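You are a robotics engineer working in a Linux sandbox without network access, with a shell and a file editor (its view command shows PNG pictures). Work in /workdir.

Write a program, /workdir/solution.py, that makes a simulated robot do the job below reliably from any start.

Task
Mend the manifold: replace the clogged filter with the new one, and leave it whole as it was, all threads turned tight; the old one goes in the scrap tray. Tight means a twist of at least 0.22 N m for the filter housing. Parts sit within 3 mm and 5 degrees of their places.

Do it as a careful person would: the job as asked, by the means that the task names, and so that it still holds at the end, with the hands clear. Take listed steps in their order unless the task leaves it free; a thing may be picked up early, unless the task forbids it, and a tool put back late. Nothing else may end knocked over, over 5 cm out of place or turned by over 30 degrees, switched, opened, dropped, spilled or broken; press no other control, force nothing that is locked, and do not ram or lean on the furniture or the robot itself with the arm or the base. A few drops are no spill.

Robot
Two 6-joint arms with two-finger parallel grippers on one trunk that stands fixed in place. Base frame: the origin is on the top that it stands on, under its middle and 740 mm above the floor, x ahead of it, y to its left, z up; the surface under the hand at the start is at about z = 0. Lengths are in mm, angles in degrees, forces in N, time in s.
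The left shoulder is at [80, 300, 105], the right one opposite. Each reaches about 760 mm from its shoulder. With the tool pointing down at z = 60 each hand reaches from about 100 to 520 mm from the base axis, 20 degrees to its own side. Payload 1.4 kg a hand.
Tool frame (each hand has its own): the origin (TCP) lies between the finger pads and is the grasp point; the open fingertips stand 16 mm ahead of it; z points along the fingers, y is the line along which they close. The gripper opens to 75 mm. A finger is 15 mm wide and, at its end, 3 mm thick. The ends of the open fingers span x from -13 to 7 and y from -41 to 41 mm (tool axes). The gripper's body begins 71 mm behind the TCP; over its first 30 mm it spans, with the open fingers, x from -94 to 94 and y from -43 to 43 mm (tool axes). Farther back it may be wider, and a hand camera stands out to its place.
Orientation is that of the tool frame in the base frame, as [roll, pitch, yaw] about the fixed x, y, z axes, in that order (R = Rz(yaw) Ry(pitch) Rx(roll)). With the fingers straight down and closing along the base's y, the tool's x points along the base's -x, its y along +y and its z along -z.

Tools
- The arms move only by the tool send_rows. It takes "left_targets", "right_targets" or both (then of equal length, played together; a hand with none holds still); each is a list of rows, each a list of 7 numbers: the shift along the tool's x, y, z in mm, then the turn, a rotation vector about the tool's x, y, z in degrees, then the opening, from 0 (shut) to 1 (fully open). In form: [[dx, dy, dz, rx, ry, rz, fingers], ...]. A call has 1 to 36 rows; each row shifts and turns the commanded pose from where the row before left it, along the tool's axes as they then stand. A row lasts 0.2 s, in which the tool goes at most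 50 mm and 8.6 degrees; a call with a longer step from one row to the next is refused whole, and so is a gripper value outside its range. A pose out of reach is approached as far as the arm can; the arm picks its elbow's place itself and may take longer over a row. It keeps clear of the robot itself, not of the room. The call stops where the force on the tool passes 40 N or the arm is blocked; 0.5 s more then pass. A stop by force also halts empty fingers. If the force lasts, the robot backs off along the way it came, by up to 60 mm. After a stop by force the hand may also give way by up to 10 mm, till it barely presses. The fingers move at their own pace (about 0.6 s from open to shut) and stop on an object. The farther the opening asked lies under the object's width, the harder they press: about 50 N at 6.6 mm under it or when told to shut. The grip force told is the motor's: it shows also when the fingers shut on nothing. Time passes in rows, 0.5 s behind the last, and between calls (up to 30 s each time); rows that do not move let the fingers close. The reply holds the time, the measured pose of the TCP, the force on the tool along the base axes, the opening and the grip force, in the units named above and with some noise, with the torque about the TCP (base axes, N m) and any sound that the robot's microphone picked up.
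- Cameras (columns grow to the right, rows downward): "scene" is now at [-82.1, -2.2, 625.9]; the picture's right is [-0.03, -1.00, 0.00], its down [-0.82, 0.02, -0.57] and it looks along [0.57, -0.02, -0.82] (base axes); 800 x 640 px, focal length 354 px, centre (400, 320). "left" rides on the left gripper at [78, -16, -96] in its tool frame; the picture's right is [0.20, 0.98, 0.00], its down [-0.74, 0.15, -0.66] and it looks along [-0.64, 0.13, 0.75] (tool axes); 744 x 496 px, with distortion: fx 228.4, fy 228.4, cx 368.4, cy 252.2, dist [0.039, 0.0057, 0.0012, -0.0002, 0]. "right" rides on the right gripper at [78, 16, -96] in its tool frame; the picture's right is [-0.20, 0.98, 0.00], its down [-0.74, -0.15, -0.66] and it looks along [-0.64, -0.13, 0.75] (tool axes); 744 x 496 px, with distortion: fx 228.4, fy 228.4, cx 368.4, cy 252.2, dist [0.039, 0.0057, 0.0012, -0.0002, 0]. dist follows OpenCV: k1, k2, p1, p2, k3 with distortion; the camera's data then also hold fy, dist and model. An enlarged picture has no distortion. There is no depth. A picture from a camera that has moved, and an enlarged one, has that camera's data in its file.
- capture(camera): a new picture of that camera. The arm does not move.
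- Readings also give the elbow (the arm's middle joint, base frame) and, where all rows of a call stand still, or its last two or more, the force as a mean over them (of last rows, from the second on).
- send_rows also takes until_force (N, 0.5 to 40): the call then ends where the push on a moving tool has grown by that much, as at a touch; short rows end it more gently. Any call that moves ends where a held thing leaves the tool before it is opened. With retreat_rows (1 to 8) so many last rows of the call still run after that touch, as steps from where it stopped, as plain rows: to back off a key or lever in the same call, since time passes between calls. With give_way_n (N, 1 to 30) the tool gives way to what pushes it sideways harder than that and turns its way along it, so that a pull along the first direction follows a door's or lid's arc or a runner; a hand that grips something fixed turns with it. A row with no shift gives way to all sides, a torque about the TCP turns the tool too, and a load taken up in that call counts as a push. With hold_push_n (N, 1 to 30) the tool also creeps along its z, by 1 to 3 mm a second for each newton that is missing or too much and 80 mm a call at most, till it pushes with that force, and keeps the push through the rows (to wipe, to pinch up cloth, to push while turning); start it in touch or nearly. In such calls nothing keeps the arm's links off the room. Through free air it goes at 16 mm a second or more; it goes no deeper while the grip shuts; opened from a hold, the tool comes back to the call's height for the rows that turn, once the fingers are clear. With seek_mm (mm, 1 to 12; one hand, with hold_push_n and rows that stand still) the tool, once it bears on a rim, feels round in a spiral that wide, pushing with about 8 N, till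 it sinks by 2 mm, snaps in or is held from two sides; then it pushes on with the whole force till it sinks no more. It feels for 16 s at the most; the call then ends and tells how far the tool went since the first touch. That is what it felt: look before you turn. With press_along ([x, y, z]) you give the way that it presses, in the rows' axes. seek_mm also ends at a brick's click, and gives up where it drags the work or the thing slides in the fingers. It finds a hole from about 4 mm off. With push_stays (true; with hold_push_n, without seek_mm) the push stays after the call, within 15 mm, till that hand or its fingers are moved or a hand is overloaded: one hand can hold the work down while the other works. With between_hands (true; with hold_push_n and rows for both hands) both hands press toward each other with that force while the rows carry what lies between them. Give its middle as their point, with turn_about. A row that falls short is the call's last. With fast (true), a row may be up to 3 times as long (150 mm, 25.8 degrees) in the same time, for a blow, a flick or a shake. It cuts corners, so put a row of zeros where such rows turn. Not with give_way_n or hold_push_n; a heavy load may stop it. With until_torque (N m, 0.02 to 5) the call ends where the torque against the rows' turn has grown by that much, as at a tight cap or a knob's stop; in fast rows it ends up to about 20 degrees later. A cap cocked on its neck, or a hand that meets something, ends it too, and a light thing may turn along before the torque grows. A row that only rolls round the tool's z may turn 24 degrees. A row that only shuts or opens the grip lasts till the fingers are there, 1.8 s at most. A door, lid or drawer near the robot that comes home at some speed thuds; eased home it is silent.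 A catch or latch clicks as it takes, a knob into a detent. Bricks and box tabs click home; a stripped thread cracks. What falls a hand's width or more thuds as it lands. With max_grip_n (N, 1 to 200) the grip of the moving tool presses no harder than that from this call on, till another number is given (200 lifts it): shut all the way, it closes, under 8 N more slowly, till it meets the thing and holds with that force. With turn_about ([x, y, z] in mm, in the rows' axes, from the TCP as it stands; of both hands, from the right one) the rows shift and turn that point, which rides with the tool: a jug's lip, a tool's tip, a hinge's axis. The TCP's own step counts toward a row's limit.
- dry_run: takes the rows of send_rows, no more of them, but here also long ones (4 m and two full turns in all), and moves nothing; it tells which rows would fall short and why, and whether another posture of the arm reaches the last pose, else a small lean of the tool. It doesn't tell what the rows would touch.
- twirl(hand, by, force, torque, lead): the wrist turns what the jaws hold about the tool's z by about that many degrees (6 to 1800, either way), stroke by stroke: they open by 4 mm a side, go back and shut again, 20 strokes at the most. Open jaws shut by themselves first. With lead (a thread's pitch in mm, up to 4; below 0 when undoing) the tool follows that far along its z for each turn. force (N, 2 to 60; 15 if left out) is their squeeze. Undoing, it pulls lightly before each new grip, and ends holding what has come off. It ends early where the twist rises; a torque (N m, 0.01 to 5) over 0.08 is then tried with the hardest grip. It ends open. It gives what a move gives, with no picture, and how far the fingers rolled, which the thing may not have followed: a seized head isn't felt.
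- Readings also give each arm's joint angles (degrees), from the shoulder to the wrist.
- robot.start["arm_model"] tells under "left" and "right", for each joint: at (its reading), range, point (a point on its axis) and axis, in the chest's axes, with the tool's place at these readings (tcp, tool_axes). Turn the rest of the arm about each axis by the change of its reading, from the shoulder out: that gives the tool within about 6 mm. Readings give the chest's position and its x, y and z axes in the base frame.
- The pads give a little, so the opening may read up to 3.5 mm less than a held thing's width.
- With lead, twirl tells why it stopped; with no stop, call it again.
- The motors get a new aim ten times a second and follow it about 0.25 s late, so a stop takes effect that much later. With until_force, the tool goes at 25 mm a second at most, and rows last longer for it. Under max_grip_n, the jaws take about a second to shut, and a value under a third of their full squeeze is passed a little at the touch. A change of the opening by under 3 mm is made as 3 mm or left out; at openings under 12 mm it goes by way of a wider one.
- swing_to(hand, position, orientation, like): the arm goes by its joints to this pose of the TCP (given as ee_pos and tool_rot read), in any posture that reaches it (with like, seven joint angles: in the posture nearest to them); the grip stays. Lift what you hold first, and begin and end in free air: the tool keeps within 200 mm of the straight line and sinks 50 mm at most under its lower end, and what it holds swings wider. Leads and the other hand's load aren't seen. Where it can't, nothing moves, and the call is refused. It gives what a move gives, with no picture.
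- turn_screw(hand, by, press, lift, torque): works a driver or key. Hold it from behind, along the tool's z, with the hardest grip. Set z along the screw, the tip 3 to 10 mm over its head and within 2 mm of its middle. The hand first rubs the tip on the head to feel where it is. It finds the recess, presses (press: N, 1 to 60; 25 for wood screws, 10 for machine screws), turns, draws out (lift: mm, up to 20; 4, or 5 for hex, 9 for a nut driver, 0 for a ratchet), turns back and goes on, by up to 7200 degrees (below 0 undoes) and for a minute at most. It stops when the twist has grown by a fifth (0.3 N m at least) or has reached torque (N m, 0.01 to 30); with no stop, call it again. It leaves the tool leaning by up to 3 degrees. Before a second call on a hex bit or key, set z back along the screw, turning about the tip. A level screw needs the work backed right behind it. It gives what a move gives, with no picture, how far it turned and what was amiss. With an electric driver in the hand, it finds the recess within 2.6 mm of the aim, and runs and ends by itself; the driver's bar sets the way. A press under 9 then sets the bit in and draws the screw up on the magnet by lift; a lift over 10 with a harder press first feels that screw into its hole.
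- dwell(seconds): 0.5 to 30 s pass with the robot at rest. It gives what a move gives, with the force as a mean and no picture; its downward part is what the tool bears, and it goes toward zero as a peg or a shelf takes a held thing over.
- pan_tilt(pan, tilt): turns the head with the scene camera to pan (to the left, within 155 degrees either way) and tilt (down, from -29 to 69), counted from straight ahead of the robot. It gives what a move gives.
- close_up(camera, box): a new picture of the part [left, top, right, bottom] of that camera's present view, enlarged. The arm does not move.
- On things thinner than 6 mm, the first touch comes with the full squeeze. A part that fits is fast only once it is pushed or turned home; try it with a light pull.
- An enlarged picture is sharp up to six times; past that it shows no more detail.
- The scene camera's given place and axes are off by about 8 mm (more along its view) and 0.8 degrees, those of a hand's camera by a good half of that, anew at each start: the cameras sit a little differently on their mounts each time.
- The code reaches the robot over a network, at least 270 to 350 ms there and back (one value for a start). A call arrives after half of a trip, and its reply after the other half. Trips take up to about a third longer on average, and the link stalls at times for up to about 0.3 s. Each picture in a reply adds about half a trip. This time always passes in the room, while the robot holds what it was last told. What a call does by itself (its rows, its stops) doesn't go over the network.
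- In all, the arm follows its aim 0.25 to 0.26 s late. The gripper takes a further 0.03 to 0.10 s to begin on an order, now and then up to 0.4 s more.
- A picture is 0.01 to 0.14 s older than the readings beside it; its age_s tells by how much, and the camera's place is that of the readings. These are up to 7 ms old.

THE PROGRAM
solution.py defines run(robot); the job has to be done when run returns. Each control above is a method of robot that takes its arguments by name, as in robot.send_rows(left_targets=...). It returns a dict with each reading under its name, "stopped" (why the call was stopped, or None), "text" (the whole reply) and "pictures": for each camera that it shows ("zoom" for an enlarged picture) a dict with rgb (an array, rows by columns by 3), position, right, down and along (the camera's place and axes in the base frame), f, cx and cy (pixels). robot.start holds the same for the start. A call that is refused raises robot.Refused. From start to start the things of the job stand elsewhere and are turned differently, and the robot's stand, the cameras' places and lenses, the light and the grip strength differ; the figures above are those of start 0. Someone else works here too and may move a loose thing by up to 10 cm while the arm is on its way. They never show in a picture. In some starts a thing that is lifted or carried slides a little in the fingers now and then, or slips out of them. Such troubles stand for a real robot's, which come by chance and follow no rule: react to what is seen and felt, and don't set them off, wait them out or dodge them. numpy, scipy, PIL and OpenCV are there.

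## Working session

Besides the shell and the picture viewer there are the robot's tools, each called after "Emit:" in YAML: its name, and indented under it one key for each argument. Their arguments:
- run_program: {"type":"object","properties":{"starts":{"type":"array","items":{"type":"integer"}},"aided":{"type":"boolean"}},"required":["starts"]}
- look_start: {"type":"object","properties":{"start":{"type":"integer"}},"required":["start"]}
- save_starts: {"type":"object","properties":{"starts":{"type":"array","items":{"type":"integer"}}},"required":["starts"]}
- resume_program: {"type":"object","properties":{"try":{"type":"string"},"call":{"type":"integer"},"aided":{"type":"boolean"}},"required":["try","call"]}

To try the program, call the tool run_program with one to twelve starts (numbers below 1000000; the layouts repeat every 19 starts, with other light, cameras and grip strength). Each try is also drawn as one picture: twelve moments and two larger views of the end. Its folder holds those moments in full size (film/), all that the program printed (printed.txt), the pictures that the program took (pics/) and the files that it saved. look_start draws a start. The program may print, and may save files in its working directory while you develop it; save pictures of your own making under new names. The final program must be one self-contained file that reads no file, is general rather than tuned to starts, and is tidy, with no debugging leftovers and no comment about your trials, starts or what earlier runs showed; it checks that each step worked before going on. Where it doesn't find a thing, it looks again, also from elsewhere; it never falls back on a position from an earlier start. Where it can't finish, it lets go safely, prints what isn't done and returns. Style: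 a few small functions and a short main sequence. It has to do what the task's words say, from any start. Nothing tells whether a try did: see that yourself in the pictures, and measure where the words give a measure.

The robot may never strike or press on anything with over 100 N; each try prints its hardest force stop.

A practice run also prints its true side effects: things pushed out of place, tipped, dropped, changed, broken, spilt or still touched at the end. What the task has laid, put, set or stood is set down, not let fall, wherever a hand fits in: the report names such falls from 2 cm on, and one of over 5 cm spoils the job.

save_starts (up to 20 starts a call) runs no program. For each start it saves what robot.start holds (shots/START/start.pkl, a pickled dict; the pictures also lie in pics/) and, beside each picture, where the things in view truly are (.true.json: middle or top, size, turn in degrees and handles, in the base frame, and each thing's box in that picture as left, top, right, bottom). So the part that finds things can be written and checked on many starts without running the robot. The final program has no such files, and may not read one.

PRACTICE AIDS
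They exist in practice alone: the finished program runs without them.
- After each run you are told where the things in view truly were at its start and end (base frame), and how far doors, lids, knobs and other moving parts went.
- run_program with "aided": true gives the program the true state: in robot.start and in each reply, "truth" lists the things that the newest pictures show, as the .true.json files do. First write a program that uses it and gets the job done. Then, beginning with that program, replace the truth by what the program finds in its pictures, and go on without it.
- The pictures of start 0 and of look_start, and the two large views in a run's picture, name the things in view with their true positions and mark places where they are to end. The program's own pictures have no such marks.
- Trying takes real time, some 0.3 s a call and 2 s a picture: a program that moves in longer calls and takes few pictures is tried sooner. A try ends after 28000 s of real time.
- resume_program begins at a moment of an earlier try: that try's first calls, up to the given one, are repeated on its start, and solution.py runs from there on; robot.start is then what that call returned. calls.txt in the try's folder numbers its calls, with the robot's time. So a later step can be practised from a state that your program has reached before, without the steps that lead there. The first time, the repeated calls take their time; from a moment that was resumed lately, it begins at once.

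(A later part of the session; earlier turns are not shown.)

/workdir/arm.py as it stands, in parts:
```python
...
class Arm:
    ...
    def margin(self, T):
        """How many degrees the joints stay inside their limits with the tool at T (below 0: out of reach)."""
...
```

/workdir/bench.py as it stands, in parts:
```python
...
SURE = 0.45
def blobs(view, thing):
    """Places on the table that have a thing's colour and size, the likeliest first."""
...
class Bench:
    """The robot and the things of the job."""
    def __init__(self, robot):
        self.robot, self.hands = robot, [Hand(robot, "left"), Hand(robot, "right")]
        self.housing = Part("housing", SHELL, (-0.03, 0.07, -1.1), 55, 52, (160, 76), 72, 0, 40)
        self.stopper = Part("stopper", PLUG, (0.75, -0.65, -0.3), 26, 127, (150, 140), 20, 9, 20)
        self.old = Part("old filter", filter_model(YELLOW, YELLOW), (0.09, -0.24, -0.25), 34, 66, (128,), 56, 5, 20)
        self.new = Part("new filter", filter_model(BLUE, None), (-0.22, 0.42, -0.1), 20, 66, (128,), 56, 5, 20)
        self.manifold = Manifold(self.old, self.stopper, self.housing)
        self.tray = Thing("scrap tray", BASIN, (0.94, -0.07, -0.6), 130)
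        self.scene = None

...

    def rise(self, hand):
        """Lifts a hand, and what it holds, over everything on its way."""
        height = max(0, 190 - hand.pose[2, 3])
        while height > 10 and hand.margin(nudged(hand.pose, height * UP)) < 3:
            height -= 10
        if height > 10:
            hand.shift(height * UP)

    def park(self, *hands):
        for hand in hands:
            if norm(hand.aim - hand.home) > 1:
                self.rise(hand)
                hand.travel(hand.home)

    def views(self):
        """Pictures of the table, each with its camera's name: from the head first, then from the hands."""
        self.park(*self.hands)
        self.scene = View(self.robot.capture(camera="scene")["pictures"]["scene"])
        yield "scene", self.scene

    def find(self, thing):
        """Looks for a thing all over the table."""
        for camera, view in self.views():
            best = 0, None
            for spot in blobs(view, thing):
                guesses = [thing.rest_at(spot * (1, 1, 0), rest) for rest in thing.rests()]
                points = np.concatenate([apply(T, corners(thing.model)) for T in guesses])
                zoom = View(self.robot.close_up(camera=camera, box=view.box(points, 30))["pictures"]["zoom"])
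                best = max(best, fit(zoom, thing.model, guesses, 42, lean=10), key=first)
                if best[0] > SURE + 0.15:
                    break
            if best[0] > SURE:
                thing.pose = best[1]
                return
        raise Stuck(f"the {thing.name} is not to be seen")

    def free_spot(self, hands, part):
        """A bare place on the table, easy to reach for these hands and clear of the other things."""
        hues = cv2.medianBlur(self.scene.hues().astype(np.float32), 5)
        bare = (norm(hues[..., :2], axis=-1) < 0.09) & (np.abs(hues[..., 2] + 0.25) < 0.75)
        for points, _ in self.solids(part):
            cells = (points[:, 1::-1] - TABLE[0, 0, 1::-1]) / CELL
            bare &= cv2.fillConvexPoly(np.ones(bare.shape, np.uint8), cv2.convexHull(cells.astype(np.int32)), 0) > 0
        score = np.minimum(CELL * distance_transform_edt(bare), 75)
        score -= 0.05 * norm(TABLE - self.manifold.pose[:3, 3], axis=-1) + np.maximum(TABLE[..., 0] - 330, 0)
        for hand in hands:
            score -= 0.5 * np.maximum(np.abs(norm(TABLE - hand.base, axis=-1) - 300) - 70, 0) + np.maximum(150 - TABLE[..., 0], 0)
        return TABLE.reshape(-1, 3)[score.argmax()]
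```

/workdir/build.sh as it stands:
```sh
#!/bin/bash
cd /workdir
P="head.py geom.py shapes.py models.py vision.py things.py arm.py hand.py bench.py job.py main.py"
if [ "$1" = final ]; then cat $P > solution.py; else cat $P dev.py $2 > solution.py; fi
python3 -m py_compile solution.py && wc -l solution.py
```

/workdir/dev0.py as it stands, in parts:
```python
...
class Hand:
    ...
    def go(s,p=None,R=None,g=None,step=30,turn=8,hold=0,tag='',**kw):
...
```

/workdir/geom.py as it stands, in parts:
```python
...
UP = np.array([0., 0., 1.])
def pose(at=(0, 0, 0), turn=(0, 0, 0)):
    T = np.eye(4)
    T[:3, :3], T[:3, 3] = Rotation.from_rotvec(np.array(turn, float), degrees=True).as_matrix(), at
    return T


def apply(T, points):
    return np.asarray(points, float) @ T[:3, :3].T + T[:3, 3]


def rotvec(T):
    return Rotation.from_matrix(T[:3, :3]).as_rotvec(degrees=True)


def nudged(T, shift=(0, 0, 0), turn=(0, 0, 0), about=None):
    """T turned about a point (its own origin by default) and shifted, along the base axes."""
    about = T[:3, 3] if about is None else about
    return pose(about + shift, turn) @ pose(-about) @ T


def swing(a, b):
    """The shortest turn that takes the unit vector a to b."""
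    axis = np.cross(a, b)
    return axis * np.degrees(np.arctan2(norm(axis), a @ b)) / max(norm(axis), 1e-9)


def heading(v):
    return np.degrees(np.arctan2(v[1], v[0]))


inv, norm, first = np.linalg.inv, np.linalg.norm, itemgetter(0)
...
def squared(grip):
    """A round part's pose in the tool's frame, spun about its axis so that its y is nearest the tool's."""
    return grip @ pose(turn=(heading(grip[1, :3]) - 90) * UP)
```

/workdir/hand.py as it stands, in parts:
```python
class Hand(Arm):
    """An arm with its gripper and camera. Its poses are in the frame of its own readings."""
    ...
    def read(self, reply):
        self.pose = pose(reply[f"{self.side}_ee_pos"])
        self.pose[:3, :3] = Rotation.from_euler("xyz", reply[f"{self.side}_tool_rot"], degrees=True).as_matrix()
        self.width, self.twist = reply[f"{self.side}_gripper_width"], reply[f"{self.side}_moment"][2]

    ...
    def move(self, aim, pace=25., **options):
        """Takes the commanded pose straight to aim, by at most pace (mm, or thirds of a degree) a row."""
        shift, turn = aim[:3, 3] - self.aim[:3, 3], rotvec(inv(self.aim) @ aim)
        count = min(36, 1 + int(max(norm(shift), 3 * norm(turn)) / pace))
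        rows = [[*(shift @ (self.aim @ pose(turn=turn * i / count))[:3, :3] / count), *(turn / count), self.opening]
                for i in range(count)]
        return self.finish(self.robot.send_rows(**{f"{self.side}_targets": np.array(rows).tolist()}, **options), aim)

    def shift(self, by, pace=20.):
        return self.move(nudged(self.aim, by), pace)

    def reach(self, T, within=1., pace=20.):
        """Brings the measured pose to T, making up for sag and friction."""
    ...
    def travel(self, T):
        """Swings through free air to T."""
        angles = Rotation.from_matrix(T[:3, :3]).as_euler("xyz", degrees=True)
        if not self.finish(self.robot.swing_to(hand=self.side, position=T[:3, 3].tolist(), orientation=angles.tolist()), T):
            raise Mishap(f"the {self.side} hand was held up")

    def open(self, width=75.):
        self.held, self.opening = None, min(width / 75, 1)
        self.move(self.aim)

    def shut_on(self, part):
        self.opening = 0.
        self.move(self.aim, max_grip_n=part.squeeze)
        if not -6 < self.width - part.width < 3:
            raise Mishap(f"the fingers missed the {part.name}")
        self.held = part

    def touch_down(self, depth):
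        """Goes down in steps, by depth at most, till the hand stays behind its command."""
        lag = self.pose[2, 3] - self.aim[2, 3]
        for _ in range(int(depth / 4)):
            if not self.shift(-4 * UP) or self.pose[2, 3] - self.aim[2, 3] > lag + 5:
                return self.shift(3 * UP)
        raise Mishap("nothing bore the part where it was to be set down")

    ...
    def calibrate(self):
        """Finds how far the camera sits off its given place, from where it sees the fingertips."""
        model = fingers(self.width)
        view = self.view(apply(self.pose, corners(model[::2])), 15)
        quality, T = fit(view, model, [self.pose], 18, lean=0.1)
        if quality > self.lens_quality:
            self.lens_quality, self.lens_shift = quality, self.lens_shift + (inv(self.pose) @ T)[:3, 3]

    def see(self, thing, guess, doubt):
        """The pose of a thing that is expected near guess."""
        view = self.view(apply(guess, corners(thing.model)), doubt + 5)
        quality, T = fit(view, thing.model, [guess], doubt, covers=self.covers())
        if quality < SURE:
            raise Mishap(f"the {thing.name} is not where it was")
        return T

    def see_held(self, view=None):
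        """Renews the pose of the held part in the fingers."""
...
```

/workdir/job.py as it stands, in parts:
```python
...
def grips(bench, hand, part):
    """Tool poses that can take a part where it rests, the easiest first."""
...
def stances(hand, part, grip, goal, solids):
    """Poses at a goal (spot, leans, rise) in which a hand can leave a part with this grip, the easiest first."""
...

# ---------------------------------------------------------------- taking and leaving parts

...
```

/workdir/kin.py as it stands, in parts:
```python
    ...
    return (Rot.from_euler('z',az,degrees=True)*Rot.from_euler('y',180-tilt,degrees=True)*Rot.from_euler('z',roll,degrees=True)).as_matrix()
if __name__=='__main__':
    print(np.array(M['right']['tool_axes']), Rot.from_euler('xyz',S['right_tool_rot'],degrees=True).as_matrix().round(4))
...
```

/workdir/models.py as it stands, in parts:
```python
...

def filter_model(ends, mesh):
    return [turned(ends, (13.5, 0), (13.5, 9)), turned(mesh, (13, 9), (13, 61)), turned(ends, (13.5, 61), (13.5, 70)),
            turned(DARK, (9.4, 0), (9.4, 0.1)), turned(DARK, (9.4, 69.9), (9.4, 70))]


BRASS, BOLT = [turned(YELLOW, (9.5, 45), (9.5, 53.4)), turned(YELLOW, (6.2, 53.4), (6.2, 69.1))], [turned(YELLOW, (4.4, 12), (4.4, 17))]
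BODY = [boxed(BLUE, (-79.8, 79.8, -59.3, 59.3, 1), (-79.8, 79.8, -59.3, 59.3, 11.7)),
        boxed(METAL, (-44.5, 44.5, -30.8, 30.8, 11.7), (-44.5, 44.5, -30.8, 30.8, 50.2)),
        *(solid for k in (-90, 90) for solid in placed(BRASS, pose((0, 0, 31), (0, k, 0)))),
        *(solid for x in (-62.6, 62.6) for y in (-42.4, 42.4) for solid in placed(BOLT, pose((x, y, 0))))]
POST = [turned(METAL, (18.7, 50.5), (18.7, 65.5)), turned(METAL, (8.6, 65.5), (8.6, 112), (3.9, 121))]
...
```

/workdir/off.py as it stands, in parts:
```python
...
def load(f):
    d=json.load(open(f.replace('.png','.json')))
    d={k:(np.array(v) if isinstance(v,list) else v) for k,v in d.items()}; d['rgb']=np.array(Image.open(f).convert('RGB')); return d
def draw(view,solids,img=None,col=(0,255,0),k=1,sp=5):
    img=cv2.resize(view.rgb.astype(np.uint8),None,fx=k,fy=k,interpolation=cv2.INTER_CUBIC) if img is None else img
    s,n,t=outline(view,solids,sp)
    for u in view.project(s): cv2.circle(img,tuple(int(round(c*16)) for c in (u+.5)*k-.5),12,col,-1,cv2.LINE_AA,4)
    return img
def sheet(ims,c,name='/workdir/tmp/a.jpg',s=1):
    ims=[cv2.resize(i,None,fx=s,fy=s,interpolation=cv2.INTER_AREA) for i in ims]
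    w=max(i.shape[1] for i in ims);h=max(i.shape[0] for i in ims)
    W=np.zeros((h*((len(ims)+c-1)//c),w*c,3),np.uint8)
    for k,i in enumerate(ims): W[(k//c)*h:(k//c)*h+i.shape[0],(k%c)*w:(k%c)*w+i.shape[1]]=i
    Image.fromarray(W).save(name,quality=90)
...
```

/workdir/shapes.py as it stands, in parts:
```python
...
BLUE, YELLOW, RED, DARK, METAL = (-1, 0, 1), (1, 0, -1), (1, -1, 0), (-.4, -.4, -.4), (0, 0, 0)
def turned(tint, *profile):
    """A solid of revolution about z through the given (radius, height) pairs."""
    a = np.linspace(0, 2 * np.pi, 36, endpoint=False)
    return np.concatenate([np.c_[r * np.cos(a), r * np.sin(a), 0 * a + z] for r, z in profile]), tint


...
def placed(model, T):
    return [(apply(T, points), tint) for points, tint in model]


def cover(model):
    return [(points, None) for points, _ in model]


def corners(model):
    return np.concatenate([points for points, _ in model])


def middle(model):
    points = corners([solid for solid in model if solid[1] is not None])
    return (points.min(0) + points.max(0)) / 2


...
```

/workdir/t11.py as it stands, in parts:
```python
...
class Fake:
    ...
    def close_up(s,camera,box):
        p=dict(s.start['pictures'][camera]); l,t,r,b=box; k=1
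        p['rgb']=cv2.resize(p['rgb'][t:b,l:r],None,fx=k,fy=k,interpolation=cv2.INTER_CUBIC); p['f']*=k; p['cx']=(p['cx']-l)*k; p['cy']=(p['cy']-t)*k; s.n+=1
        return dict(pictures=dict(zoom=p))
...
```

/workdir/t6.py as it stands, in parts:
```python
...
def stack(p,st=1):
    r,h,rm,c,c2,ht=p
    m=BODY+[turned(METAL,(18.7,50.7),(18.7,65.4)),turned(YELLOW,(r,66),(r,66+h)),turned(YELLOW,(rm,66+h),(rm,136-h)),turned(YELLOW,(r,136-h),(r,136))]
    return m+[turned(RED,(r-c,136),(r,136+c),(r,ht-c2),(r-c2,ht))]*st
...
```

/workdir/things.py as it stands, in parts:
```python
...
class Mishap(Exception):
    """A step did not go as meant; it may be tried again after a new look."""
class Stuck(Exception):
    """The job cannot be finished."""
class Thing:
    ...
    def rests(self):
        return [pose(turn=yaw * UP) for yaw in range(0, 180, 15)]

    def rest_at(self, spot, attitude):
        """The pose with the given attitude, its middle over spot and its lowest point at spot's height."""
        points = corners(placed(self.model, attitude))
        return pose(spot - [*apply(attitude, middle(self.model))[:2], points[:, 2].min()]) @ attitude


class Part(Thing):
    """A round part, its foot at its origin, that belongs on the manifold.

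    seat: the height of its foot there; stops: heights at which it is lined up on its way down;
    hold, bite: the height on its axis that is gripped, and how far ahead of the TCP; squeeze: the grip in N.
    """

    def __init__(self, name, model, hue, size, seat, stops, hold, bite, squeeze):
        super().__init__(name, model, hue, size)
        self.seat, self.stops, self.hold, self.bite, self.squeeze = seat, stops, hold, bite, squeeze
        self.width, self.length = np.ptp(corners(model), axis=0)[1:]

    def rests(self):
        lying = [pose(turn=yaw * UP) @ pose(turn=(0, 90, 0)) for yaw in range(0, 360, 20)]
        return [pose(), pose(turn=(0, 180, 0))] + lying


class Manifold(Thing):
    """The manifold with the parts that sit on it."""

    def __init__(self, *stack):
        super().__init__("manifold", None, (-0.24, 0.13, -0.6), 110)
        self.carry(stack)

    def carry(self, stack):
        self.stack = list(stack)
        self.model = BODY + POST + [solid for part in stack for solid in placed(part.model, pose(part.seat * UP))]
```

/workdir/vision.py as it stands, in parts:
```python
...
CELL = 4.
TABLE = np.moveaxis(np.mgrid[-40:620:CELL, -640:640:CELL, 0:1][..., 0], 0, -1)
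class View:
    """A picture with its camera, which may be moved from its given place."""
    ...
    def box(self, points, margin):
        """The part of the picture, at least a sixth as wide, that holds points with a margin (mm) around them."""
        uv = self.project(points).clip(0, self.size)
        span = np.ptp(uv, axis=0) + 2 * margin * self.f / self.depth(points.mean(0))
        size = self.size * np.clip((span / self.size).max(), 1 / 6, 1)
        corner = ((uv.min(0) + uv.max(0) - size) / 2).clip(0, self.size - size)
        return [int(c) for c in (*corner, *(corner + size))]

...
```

View /workdir/tmp/a.jpg

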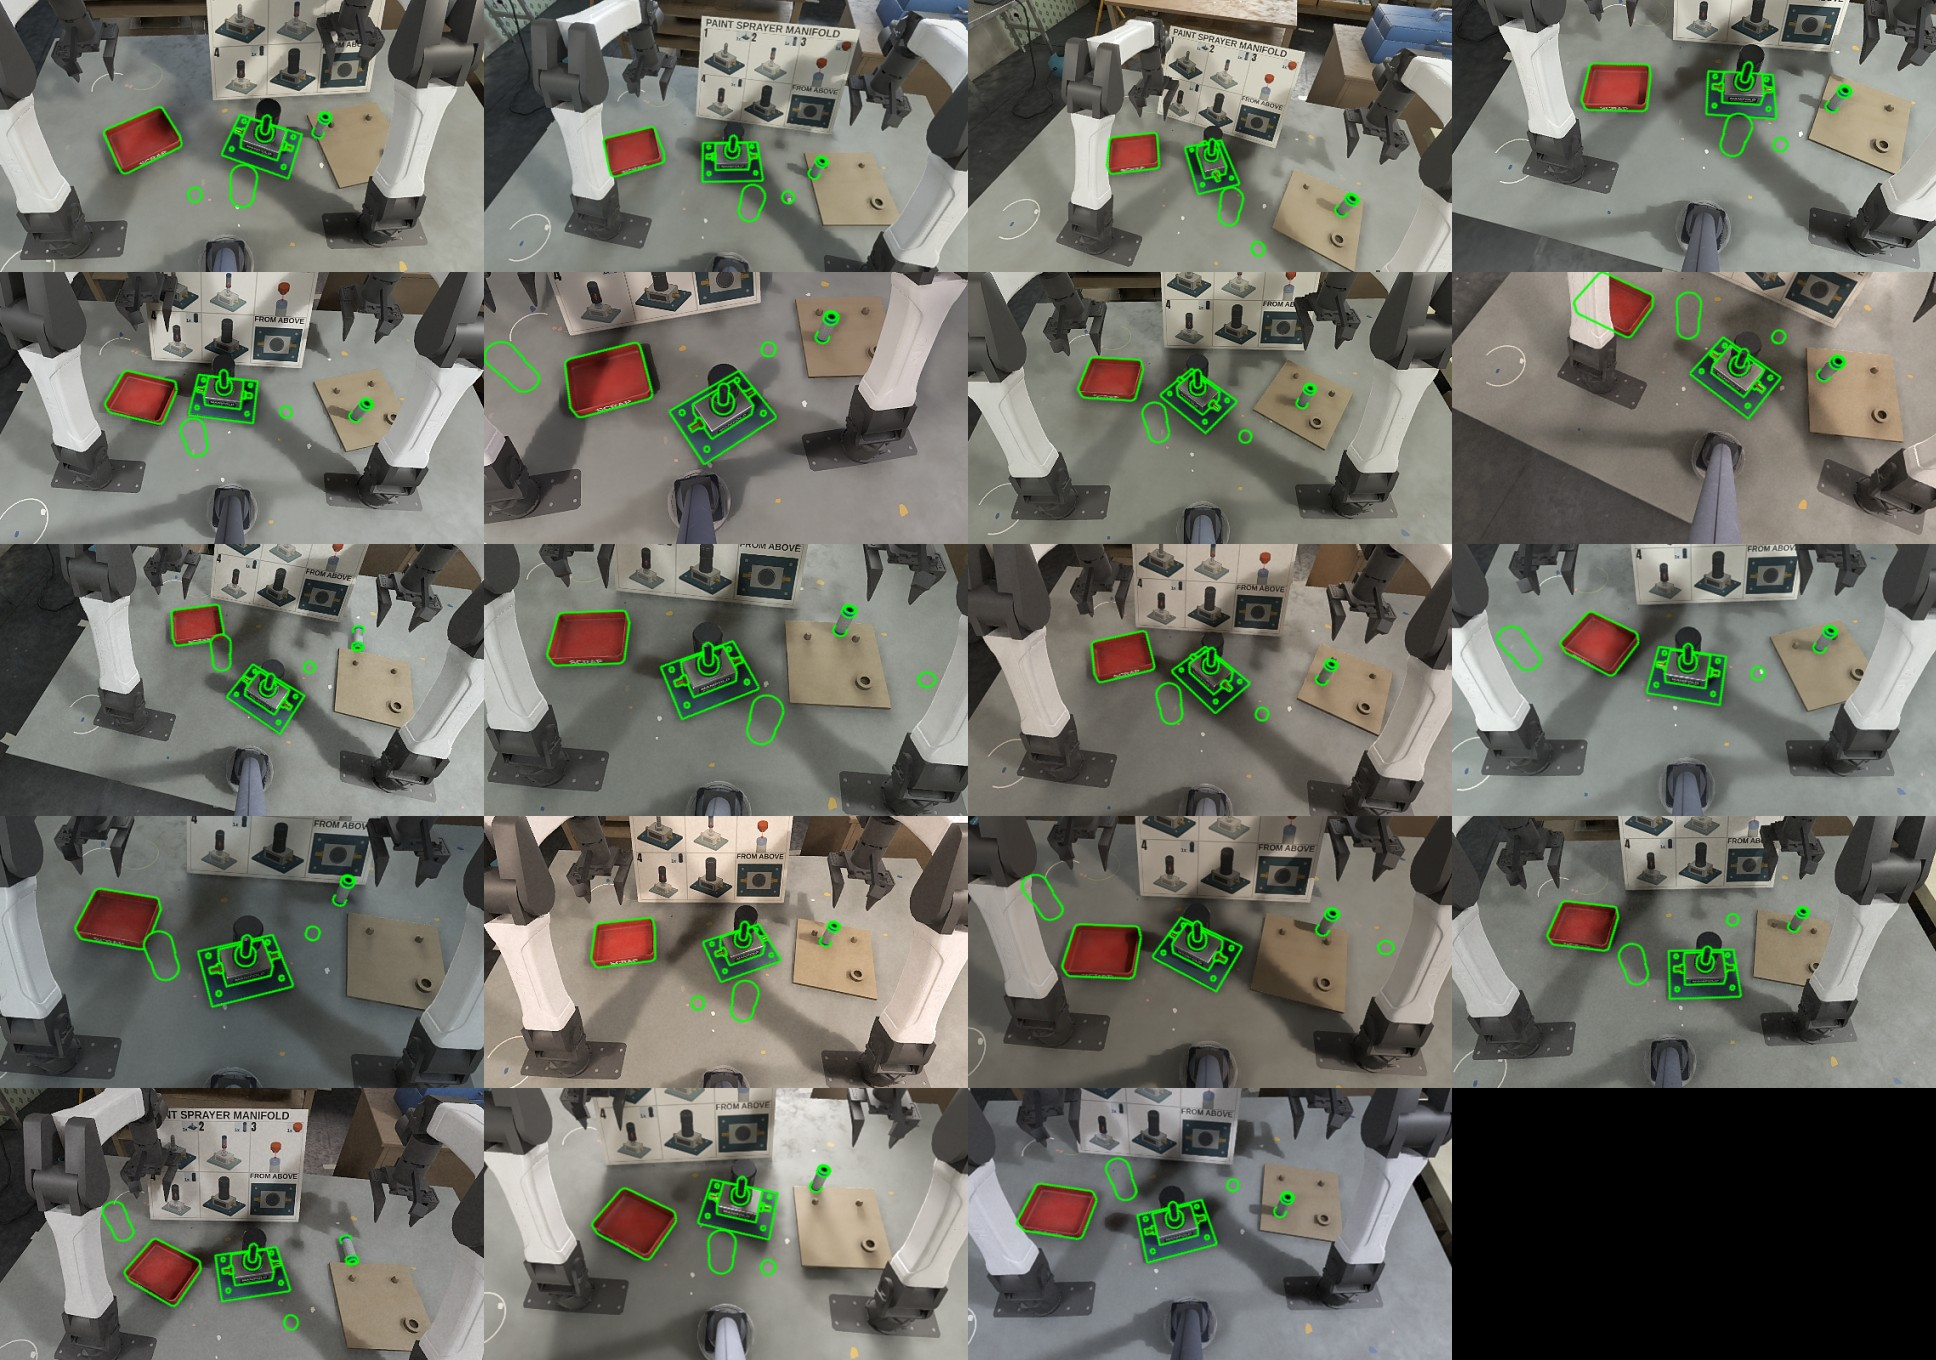

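```bash
cd /workdir && python3 - <<'E'
s=open('bench.py').read()
a=s.index('    def find(self')
s=s[:a]+'''    def find(self, thing):
        """Looks for a thing all over the table."""
        for camera, view in self.views():
            best = 0, None
            for spot in blobs(view, thing):
                guesses = [thing.rest_at(spot * (1, 1, 0), rest) for rest in thing.rests()]
                points = np.concatenate([apply(T, corners(thing.model)) for T in guesses])
                zoom = View(self.robot.close_up(camera=camera, box=view.box(points, 30))["pictures"]["zoom"])
                best = max(best, fit(zoom, thing.model, guesses, 42, lean=10), key=first)
                if best[0] > SURE + 0.15:
                    break
            if best[0] > SURE:
                return thing.settle(best[1], view.eye)
        raise Stuck(f"the {thing.name} is not to be seen")

    def free_spot(self, part, *hands):
        """A bare place on the table, easy to reach for these hands and clear of the other things."""
        hues = cv2.medianBlur(self.scene.hues().astype(np.float32), 5)
        bare = (norm(hues[..., :2], axis=-1) < 0.09) & (np.abs(hues[..., 2] + 0.25) < 0.75)
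        for points, _ in self.solids(part):
            cells = (points[:, 1::-1] - TABLE[0, 0, 1::-1]) / CELL
            bare &= cv2.fillConvexPoly(np.ones(bare.shape, np.uint8), cv2.convexHull(cells.astype(np.int32)), 0) > 0
        x, away = TABLE[..., 0], TABLE - self.manifold.pose[:3, 3]
        score = np.minimum(CELL * distance_transform_edt(bare), 45 + part.width / 2)
        score -= 0.03 * norm(away, axis=-1) + np.maximum(np.abs(x - 240) - 100, 0)
        for hand in hands:
            score -= 0.5 * np.maximum(np.abs(norm(TABLE - hand.base, axis=-1) - 290) - 80, 0)
            score -= 0.2 * np.maximum(80 - away[..., 1] * np.sign(hand.base[1]), 0)
        return TABLE.reshape(-1, 3)[score.argmax()]
'''
open('bench.py','w').write(s)
s=open('things.py').read()
s=s.replace('''

class Part(Thing)''','''
    def settle(self, T, eye):
        """Takes the pose T, as seen from eye; what is nearly flat on the table is taken to be so."""
        axis, centre = T[:3, 2], apply(T, middle(self.model))
        level = UP * np.sign(axis[2]) if abs(axis[2]) > 0.7 else axis * (1, 1, 0) / norm(axis[:2])
        if axis @ level > 0.98:
            T = nudged(T, turn=swing(axis, level), about=centre)
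        foot = corners(placed(self.model, T))[:, 2].min()
        self.pose = nudged(T, (centre - eye) / (eye - centre)[2] * (foot - np.clip(foot, 0, 8))) if foot < 25 else T


class Part(Thing)''')
s=s.replace('''        return [pose(), pose(turn=(0, 180, 0))] + lying
''','''        return [pose(), pose(turn=(0, 180, 0))] + lying


class Filter(Part):
    """A filter looks alike from both ends: the upper or the far end counts as its top at first, and stays so."""

    def __init__(self, name, ends, mesh, hue, size):
        model = [turned(ends, (13.5, 0), (13.5, 9)), turned(mesh, (13, 9), (13, 61)), turned(ends, (13.5, 61), (13.5, 70)),
                 turned(DARK, (9.4, 0), (9.4, 0.1)), turned(DARK, (9.4, 69.9), (9.4, 70))]
        super().__init__(name, model, hue, size, seat=66, stops=(130,), hold=56, bite=5, squeeze=20)

    def settle(self, T, eye):
        top = UP if abs(T[2, 2]) > 0.7 else (1, 0, 0) if self.pose is None else self.pose[:3, 2] - (0.1, 0, 0)
        super().settle(T if T[:3, 2] @ top > 0 else T @ pose(self.length * UP, (0, 180, 0)), eye)
''')
s=s.replace('''    def carry(self, stack):
        self.stack = list(stack)
        self.model = BODY + POST + [solid for part in stack for''','''    def seat(self, part):
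        return self.pose @ pose(part.seat * UP)

    def carry(self, stack):
        self.stack = list(stack)
        self.model = BODY + POST + [solid for part in self.stack for''')
open('things.py','w').write(s)
s=open('bench.py').read()
s=s.replace('''Part("old filter", filter_model(YELLOW, YELLOW), (0.09, -0.24, -0.25), 34, 66, (128,), 56, 5, 20)''','''Filter("old filter", YELLOW, YELLOW, (0.09, -0.24, -0.25), 34)''').replace('''Part("new filter", filter_model(BLUE, None), (-0.22, 0.42, -0.1), 20, 66, (128,), 56, 5, 20)''','''Filter("new filter", BLUE, None, (-0.22, 0.42, -0.1), 20)''')
open('bench.py','w').write(s)

s=open('job.py').read()
a=s.index('# ---------------------------------------------------------------- taking')
s=s[:a]+'''def plan(bench, hands, part, goal, solids):
    """A hand, a grip and an end pose that take a part to a goal in one go, or None."""
    for hand in hands:
        for G in grips(bench, hand, part)[:6]:
            for T in stances(hand, part, squared(inv(G) @ part.pose), goal, solids)[:1]:
                return hand, G, T


# ---------------------------------------------------------------- taking and leaving parts


def close_in(bench, hand, part, G):
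    """Brings the open fingers round a part by sight, to the pose G that was planned for it. Gives the pose reached."""
    mounted = part in bench.manifold.stack
    thing = bench.manifold if mounted else part
    relative, T = inv(thing.pose) @ G, nudged(thing.pose, hand.offset * mounted)
    over = corners(placed(part.model, part.pose))[:, 2].max() + 48 - G[2, 3]
    bench.go_over(hand, nudged(T @ relative, over * UP))
    hand.open(part.width + 30)
    for rise, doubt in ((over, 35), (over - 26, 12), (0, 6)):
        hand.reach(nudged(T @ relative, rise * UP), within=4 if rise else 1.5)
        T = hand.see(thing, T, doubt)
    hand.reach(T @ relative)
    if mounted:
        hand.offset = apply(T, 130 * UP) - apply(thing.pose, 130 * UP)
    hand.grip = squared(inv(hand.pose) @ T @ inv(thing.pose) @ part.pose)
    return T @ relative


def lift(bench, hand):
    """Lifts the gripped part straight up, till it is clear of the manifold if it sat on it."""
    part, start = hand.held, hand.pose
    height = part.stops[0] - part.seat if part in bench.manifold.stack else 35
    for rise in np.linspace(0, height, 2 + int(height / 40))[1:]:
        hand.reach(nudged(start, rise * UP), within=3, pace=12)
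    bench.manifold.carry(other for other in bench.manifold.stack if other is not part)
    hand.see_held()


def set_down(bench, hand, T):
    """Sets the held part down at the pose T, by touch, and lets go."""
    part, G = hand.held, T @ inv(hand.grip)
    bench.go_over(hand, nudged(G, 60 * UP))
    hand.reach(nudged(G, 50 * UP), within=3)
    hand.shift(-26 * UP)
    hand.touch_down(60)
    part.pose = hand.pose @ hand.grip
    hand.open(part.width + 24)
    hand.shift(45 * UP)


def line_up(bench, hand, M, relative, height, doubt):
    """Brings the held part onto the manifold's axis at a height, by sight. Gives the manifold's pose as seen."""
    part = hand.held
    for _ in range(5):
        ends = apply(M, [(-35, -35, 50), (35, 35, 50), (0, 0, height)])
        view = hand.view(np.r_[ends, apply(hand.pose @ hand.grip, corners(part.model))], doubt + 5)
        hand.see_held(view)
        covers = hand.covers() + placed(cover(part.model), hand.pose @ hand.grip)
        quality, M = fit(view, bench.manifold.model, [M], doubt, covers=covers)
        if quality < SURE:
            raise Mishap("the manifold is not where it was")
        G = M @ pose(height * UP) @ relative @ inv(hand.grip)
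        error = inv(G @ hand.grip) @ hand.pose @ hand.grip
        if norm(error[:2, 3]) < 1 and abs(error[2, 3]) < 2.5 and norm(error[:2, 2]) < 0.025:
            break
        hand.reach(G, within=0.7)
        doubt = 5
    return M


def mount(bench, hand, T):
    """Puts the held part on its seat, to stand as in T."""
    part, manifold = hand.held, bench.manifold
    M, relative = nudged(manifold.pose, hand.offset), pose(turn=rotvec(inv(manifold.pose) @ T))
    height, doubt = part.stops[0] + (0 if hand.offset.any() else 25), 30
    bench.go_over(hand, nudged(T @ inv(hand.grip), hand.offset + (height - part.seat) * UP))
    for height in part.stops:
        if doubt < 30:
            hand.reach(nudged(hand.pose, (height - (inv(M) @ hand.pose @ hand.grip)[2, 3]) * UP), pace=10)
        M, doubt = line_up(bench, hand, M, relative, height, doubt), 5
    hand.shift((part.seat - height - 2) * UP, pace=6)
    hand.touch_down(24)
    manifold.carry(manifold.stack + [part])
    part.pose = manifold.seat(part)
    hand.open(part.width + 30)
    return M


# ---------------------------------------------------------------- the thread

STROKE, PITCH = 90, 1.5


def stroke_poses(G, rise):
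    """The tool at the clockwise and the counterclockwise end of a stroke."""
    return [nudged(G, rise * UP, k * STROKE / 2 * UP) for k in (-1, 1)]


def unscrew(bench, hand, G):
    for count in range(28):
        start, _ = stroke_poses(G, min(count * STROKE / 360 * PITCH, 6))
        hand.open()
        hand.reach(start, within=3, pace=24)
        hand.shut_on(bench.housing)
        hand.move(nudged(hand.aim, turn=STROKE * UP), pace=24)
        if count >= 13:
            before = hand.pose[2, 3]
            hand.shift(16 * UP, pace=8)
            if hand.pose[2, 3] - before > 8:
                hand.shift(12 * UP)
                hand.reach(nudged(G, (hand.pose - G)[2, 3] * UP), within=3, pace=24)
                return
            hand.shift(-16 * UP)
    raise Stuck("the housing does not come off")


def tighten(bench, hand, G):
    snug = False
    for count in range(28):
        _, start = stroke_poses(G, max(6 - count * STROKE / 360 * PITCH, 0))
        hand.open()
        hand.reach(start, within=3, pace=24)
        hand.shut_on(bench.housing)
        end = nudged(hand.aim, turn=-STROKE * UP)
        if not snug and hand.move(end, pace=24, until_torque=0.22) and hand.twist < 0.25:
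            continue
        while rotvec(hand.aim @ inv(end))[2] > 2:
            hand.move(nudged(hand.aim, turn=-3 * UP))
            if hand.twist > 0.6:
                hand.move(nudged(hand.aim, turn=3 * UP))
                return
        snug = hand.twist > 0.2
    raise Stuck("the housing does not get tight")
'''
open('job.py','w').write(s)
s=open('bench.py').read()
a=s.index('    def rise(self'); b=s.index('    def views(')
s=s[:a]+'''    def go_over(self, hand, T):
        """Takes a hand to T: up, across over all things, and down. The other hand makes way first."""
        if norm(hand.aim - T) < 1:
            return
        for other in self.hands:
            if other is not hand and T is not hand.home:
                self.go_over(other, other.home)
        level = self.safe_level(hand, T)
        start, end = (hand.highest(P, level - P[2, 3]) for P in (hand.pose, T))
        if start[2, 3] - hand.pose[2, 3] > 5:
            hand.shift((start - hand.pose)[:3, 3])
        hand.travel(end)
        if end[2, 3] - T[2, 3] > 1:
            hand.move(T)

    def safe_level(self, hand, T):
        """The height at which a hand, with what it holds, passes over the things between it and T."""
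        below = hand.pose[2, 3] - apply(hand.pose @ hand.grip, corners(hand.held.model))[:, 2].min() if hand.held else 20
        points = corners(self.solids(hand.held) or BODY)
        bearings = [heading(P[:3, 3] - hand.base) for P in (hand.pose, T)]
        angles = heading((points - hand.base).T)
        near = (angles > min(bearings) - 25) & (angles < max(bearings) + 25)
        return points[near, 2].max(initial=30) + below + 30

'''+s[b:].replace('self.park(*self.hands)','for hand in self.hands:\n            self.go_over(hand, hand.home)')
open('bench.py','w').write(s)
s=open('arm.py').read()
s+='''
    def highest(self, T, rise):
        """T raised by rise, or by as much of it as the arm reaches."""
        while rise > 0 and self.margin(nudged(T, rise * UP)) < 3:
            rise -= 5
        return nudged(T, max(rise, 0) * UP)
'''
open('arm.py','w').write(s)
s=open('models.py').read()
a=s.index('def filter_model'); b=s.index('BRASS, BOLT')
open('models.py','w').write(s[:a]+s[b:])
E
cat > main.py <<'E'

# ---------------------------------------------------------------- the job


def take(bench, hands, part, goal, solids):
    if part in bench.manifold.stack:
        part.pose = bench.manifold.seat(part)
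    found = plan(bench, hands, part, goal, solids)
    if not found:
        raise Stuck(f"the {part.name} cannot be taken from where it is")
    hand, G, T = found
    G = close_in(bench, hand, part, G)
    if part is bench.housing and part in bench.manifold.stack:
        unscrew(bench, hand, G)
    else:
        hand.shut_on(part)
    lift(bench, hand)
    return hand, T


def set_aside(bench, hand, part):
    hand, T = take(bench, [hand], part, (bench.free_spot(part, hand), (0,), 60), bench.solids(part))
    set_down(bench, hand, T)


def scrap(bench, hand, part):
    hand, T = take(bench, [hand], part, (bench.tray.pose[:3, 3] + 4 * UP, (70, -70), 60), bench.solids(part, bench.tray))
    set_down(bench, hand, T)


def put_on(bench, hand, part):
    goal = bench.manifold.seat(part)[:3, 3], (0,), part.stops[0] - part.seat + 10
    solids = bench.solids(part, bench.manifold) + placed(BODY, bench.manifold.pose)
    hand, T = take(bench, [hand], part, goal, solids)
    mount(bench, hand, T)
    if part is bench.housing:
        tighten(bench, hand, nudged(hand.pose, -6 * UP))
        hand.open()
    hand.shift(60 * UP)


def run(robot):
    bench = Bench(robot)
    left, right = bench.hands
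    for hand in bench.hands:
        hand.calibrate()
        bench.go_over(hand, hand.home)
        hand.calibrate()
    for thing in (bench.manifold, bench.tray, bench.new):
        bench.find(thing)
    set_aside(bench, left, bench.housing)
    set_aside(bench, right, bench.stopper)
    scrap(bench, left, bench.old)
    put_on(bench, right, bench.new)
    put_on(bench, right, bench.stopper)
    put_on(bench, left, bench.housing)
    bench.go_over(left, left.home)
E
cat > dev.py <<'E'


# ================================================================ development wrapper (not in the final file)
import pickle as _pk, traceback as _tb, inspect as _in
np.set_printoptions(precision=1, suppress=True, linewidth=220)
_F = open('log.txt', 'w'); _N = [0, 0.]; _TR = {}; _FITS = []
_NAMES = {'manifold': 'sprayer manifold', 'housing': 'filter housing', 'stopper': 'filter stopper', 'old filter': 'clogged filter'}
def LOG(*a): print(f'[{_N[0]:3d} {_N[1]:5.1f}]', *a, file=_F, flush=True)
def _who(): return '/'.join(f.function for f in _in.stack()[::-1] if f.filename == __file__ and not f.function.startswith(('_', '<')) and f.function not in ('run', 'finish', 'call'))
class _Robot:
    def __init__(s, r): s.r, s.start, s.Refused = r, r.start, r.Refused
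    def __getattr__(s, name):
        def call(**kw):
            _N[0] += 1
            r = getattr(s.r, name)(**kw); _N[1] = r.get('time', _N[1])
            if 'truth' in r and r['pictures']:
                t = {x['name']: x for x in r['truth']}; _TR.update(t)
                LOG('   T', ' '.join(f"{k.split()[0][:3]}{k.split()[1][:3]}{[int(c) for c in x['centre']]}y{x['yaw']:.0f}t{x.get('tilt', 0)}" for k, x in t.items() if 'centre' in x and 'leaf' not in k and 'board' not in k).replace(', ', ','))
            return r
        return call
_finish = Hand.finish
def _fin(s, r, aim):
    s.read(r); known = ('left_', 'right_', 'time', 'chest', 'head', 'right joints', 'left joints')
    extra = [l for l in r['text'].split('\n') if l and not l.startswith(known)]
    LOG(_who(), s.side[0], s.pose[:3, 3], 'e', (s.pose - aim)[:3, 3], rotvec(s.pose @ inv(aim)), 'F', np.array(r[s.side + '_force']), 'M', r[s.side + '_moment'], 'w', s.width, r['stopped'] or '', extra or '')
    return _finish(s, r, aim)
Hand.finish = _fin
_fit = fit; _D = [0]
def fit(view, model, guesses, doubt, lean=5., covers=()):
    _D[0] += 1
    try: q, T = _fit(view, model, guesses, doubt, lean, covers)
    finally: _D[0] -= 1
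    if _D[0] == 0:
        c = middle(model); c = np.array([0, 0, 130.]) if len(model) > 9 else c
        LOG('   fit', _who(), f'q={q:.2f} d={doubt}', apply(T, c), 'moved', apply(T, c) - apply(guesses[0], c), 'axis', T[:3, 2] * 57.3)
        im = view.rgb.astype(np.uint8)[..., ::-1].copy(); tag = f'{_N[0]:03d}_{len(_FITS):03d}'
        if not _FITS or _FITS[-1][0] != _N[0]: cv2.imwrite(f'v{_N[0]:03d}.jpg', im, [cv2.IMWRITE_JPEG_QUALITY, 96])
        _FITS.append((_N[0], _who(), {k: v for k, v in vars(view).items() if k not in ('rgb', 'smooth')}, model, guesses, doubt, lean, list(covers), q, T))
    return q, T
_run = run
def run(robot):
    try: _run(_Robot(robot))
    except Exception as e: LOG(_tb.format_exc()); print('EXC', repr(e), 'at call', _N)
    finally: _pk.dump(_FITS, open('fits.pkl', 'wb'))
E
cat > ov.py <<'E'
# usage: ov.py RUN cols scale call...   overlays of the fits made on those calls' pictures
import sys
from off import *
def fits(run):
    d=glob.glob(f'/workdir/runs/{int(run.split("_")[0]):03d}_start{run.split("_")[1] if "_" in run else "*"}')[0]; out=[]
    for n,who,vv,model,guesses,doubt,lean,covers,q,T in pickle.load(open(d+'/fits.pkl','rb')):
        v=View.__new__(View); v.__dict__.update(vv); v.smooth={}; v.file=f'{d}/v{n:03d}.jpg'
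        out.append(dict(n=n,who=who,v=v,model=model,guesses=guesses,doubt=doubt,lean=lean,covers=covers,q=q,T=T))
    return out
def pic(f): f['v'].rgb=cv2.imread(f['v'].file)[...,::-1].astype(np.float32); return f['v']
if __name__=='__main__':
    F=fits(sys.argv[1]); ims=[]
    for n in [int(a) for a in sys.argv[4:]] or sorted({f['n'] for f in F}):
        im=None; txt=f'{n}'
        for f in F:
            if f['n']==n: im=draw(pic(f),placed(f['model'],f['T'])+f['covers'],im,sp=7); txt+=f" {f['who'].split('/')[-2]} {f['q']:.2f}"
        if im is not None: im=cv2.resize(im,(744,744*im.shape[0]//im.shape[1]))[:520].copy(); cv2.putText(im,txt,(5,28),0,.9,(255,255,0),2); ims.append(im)
    sheet(ims,int(sys.argv[2]),s=float(sys.argv[3]))
E
./build.sh dev
```

```text
880 solution.py
```

Emit:
run_program:
  starts: [13]
  aided: true

```text
start 13: the program ran to its end; ended at 270 s after 149 calls; force stops 0; side effects: spray clogged is still touched; spray plug is still touched; picture: runs/015_start13/film.png
truly, at the start (base frame, mm): sprayer manifold middle [327.0, -41.0, 61.0], turned -66.0 degrees; new filter middle [362.0, -258.0, 44.0], turned -49.0 degrees; filter housing middle [327.0, -41.0, 104.0], turned -66.0 degrees; scrap tray inside top [340.0, 256.0, 4.0], turned -79.0 degrees; scrap tray middle [340.0, 256.0, 15.0], turned -79.0 degrees; sprayer parts board middle [325.0, -274.0, 12.0], turned -101.0 degrees; sprayer leaflet middle [590.0, 45.0, 133.0], turned -88.0 degrees
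truly, at the end (base frame, mm): sprayer manifold middle [327.0, -41.0, 61.0], turned -66.0 degrees; new filter middle [362.0, -258.0, 44.0], turned -49.0 degrees; filter stopper middle [204.0, -134.0, 70.0], turned -60.0 degrees; filter housing middle [270.0, 98.0, 52.0], turned -46.0 degrees; clogged filter middle [215.0, -122.0, 37.0], turned -59.0 degrees; scrap tray inside top [340.0, 256.0, 4.0], turned -79.0 degrees; sprayer parts board middle [325.0, -274.0, 12.0], turned -101.0 degrees; scrap tray middle [340.0, 256.0, 15.0], turned -79.0 degrees; sprayer leaflet middle [590.0, 45.0, 133.0], turned -88.0 degrees
EXC Mishap('the right hand was held up') at call [149, 270.2]
```

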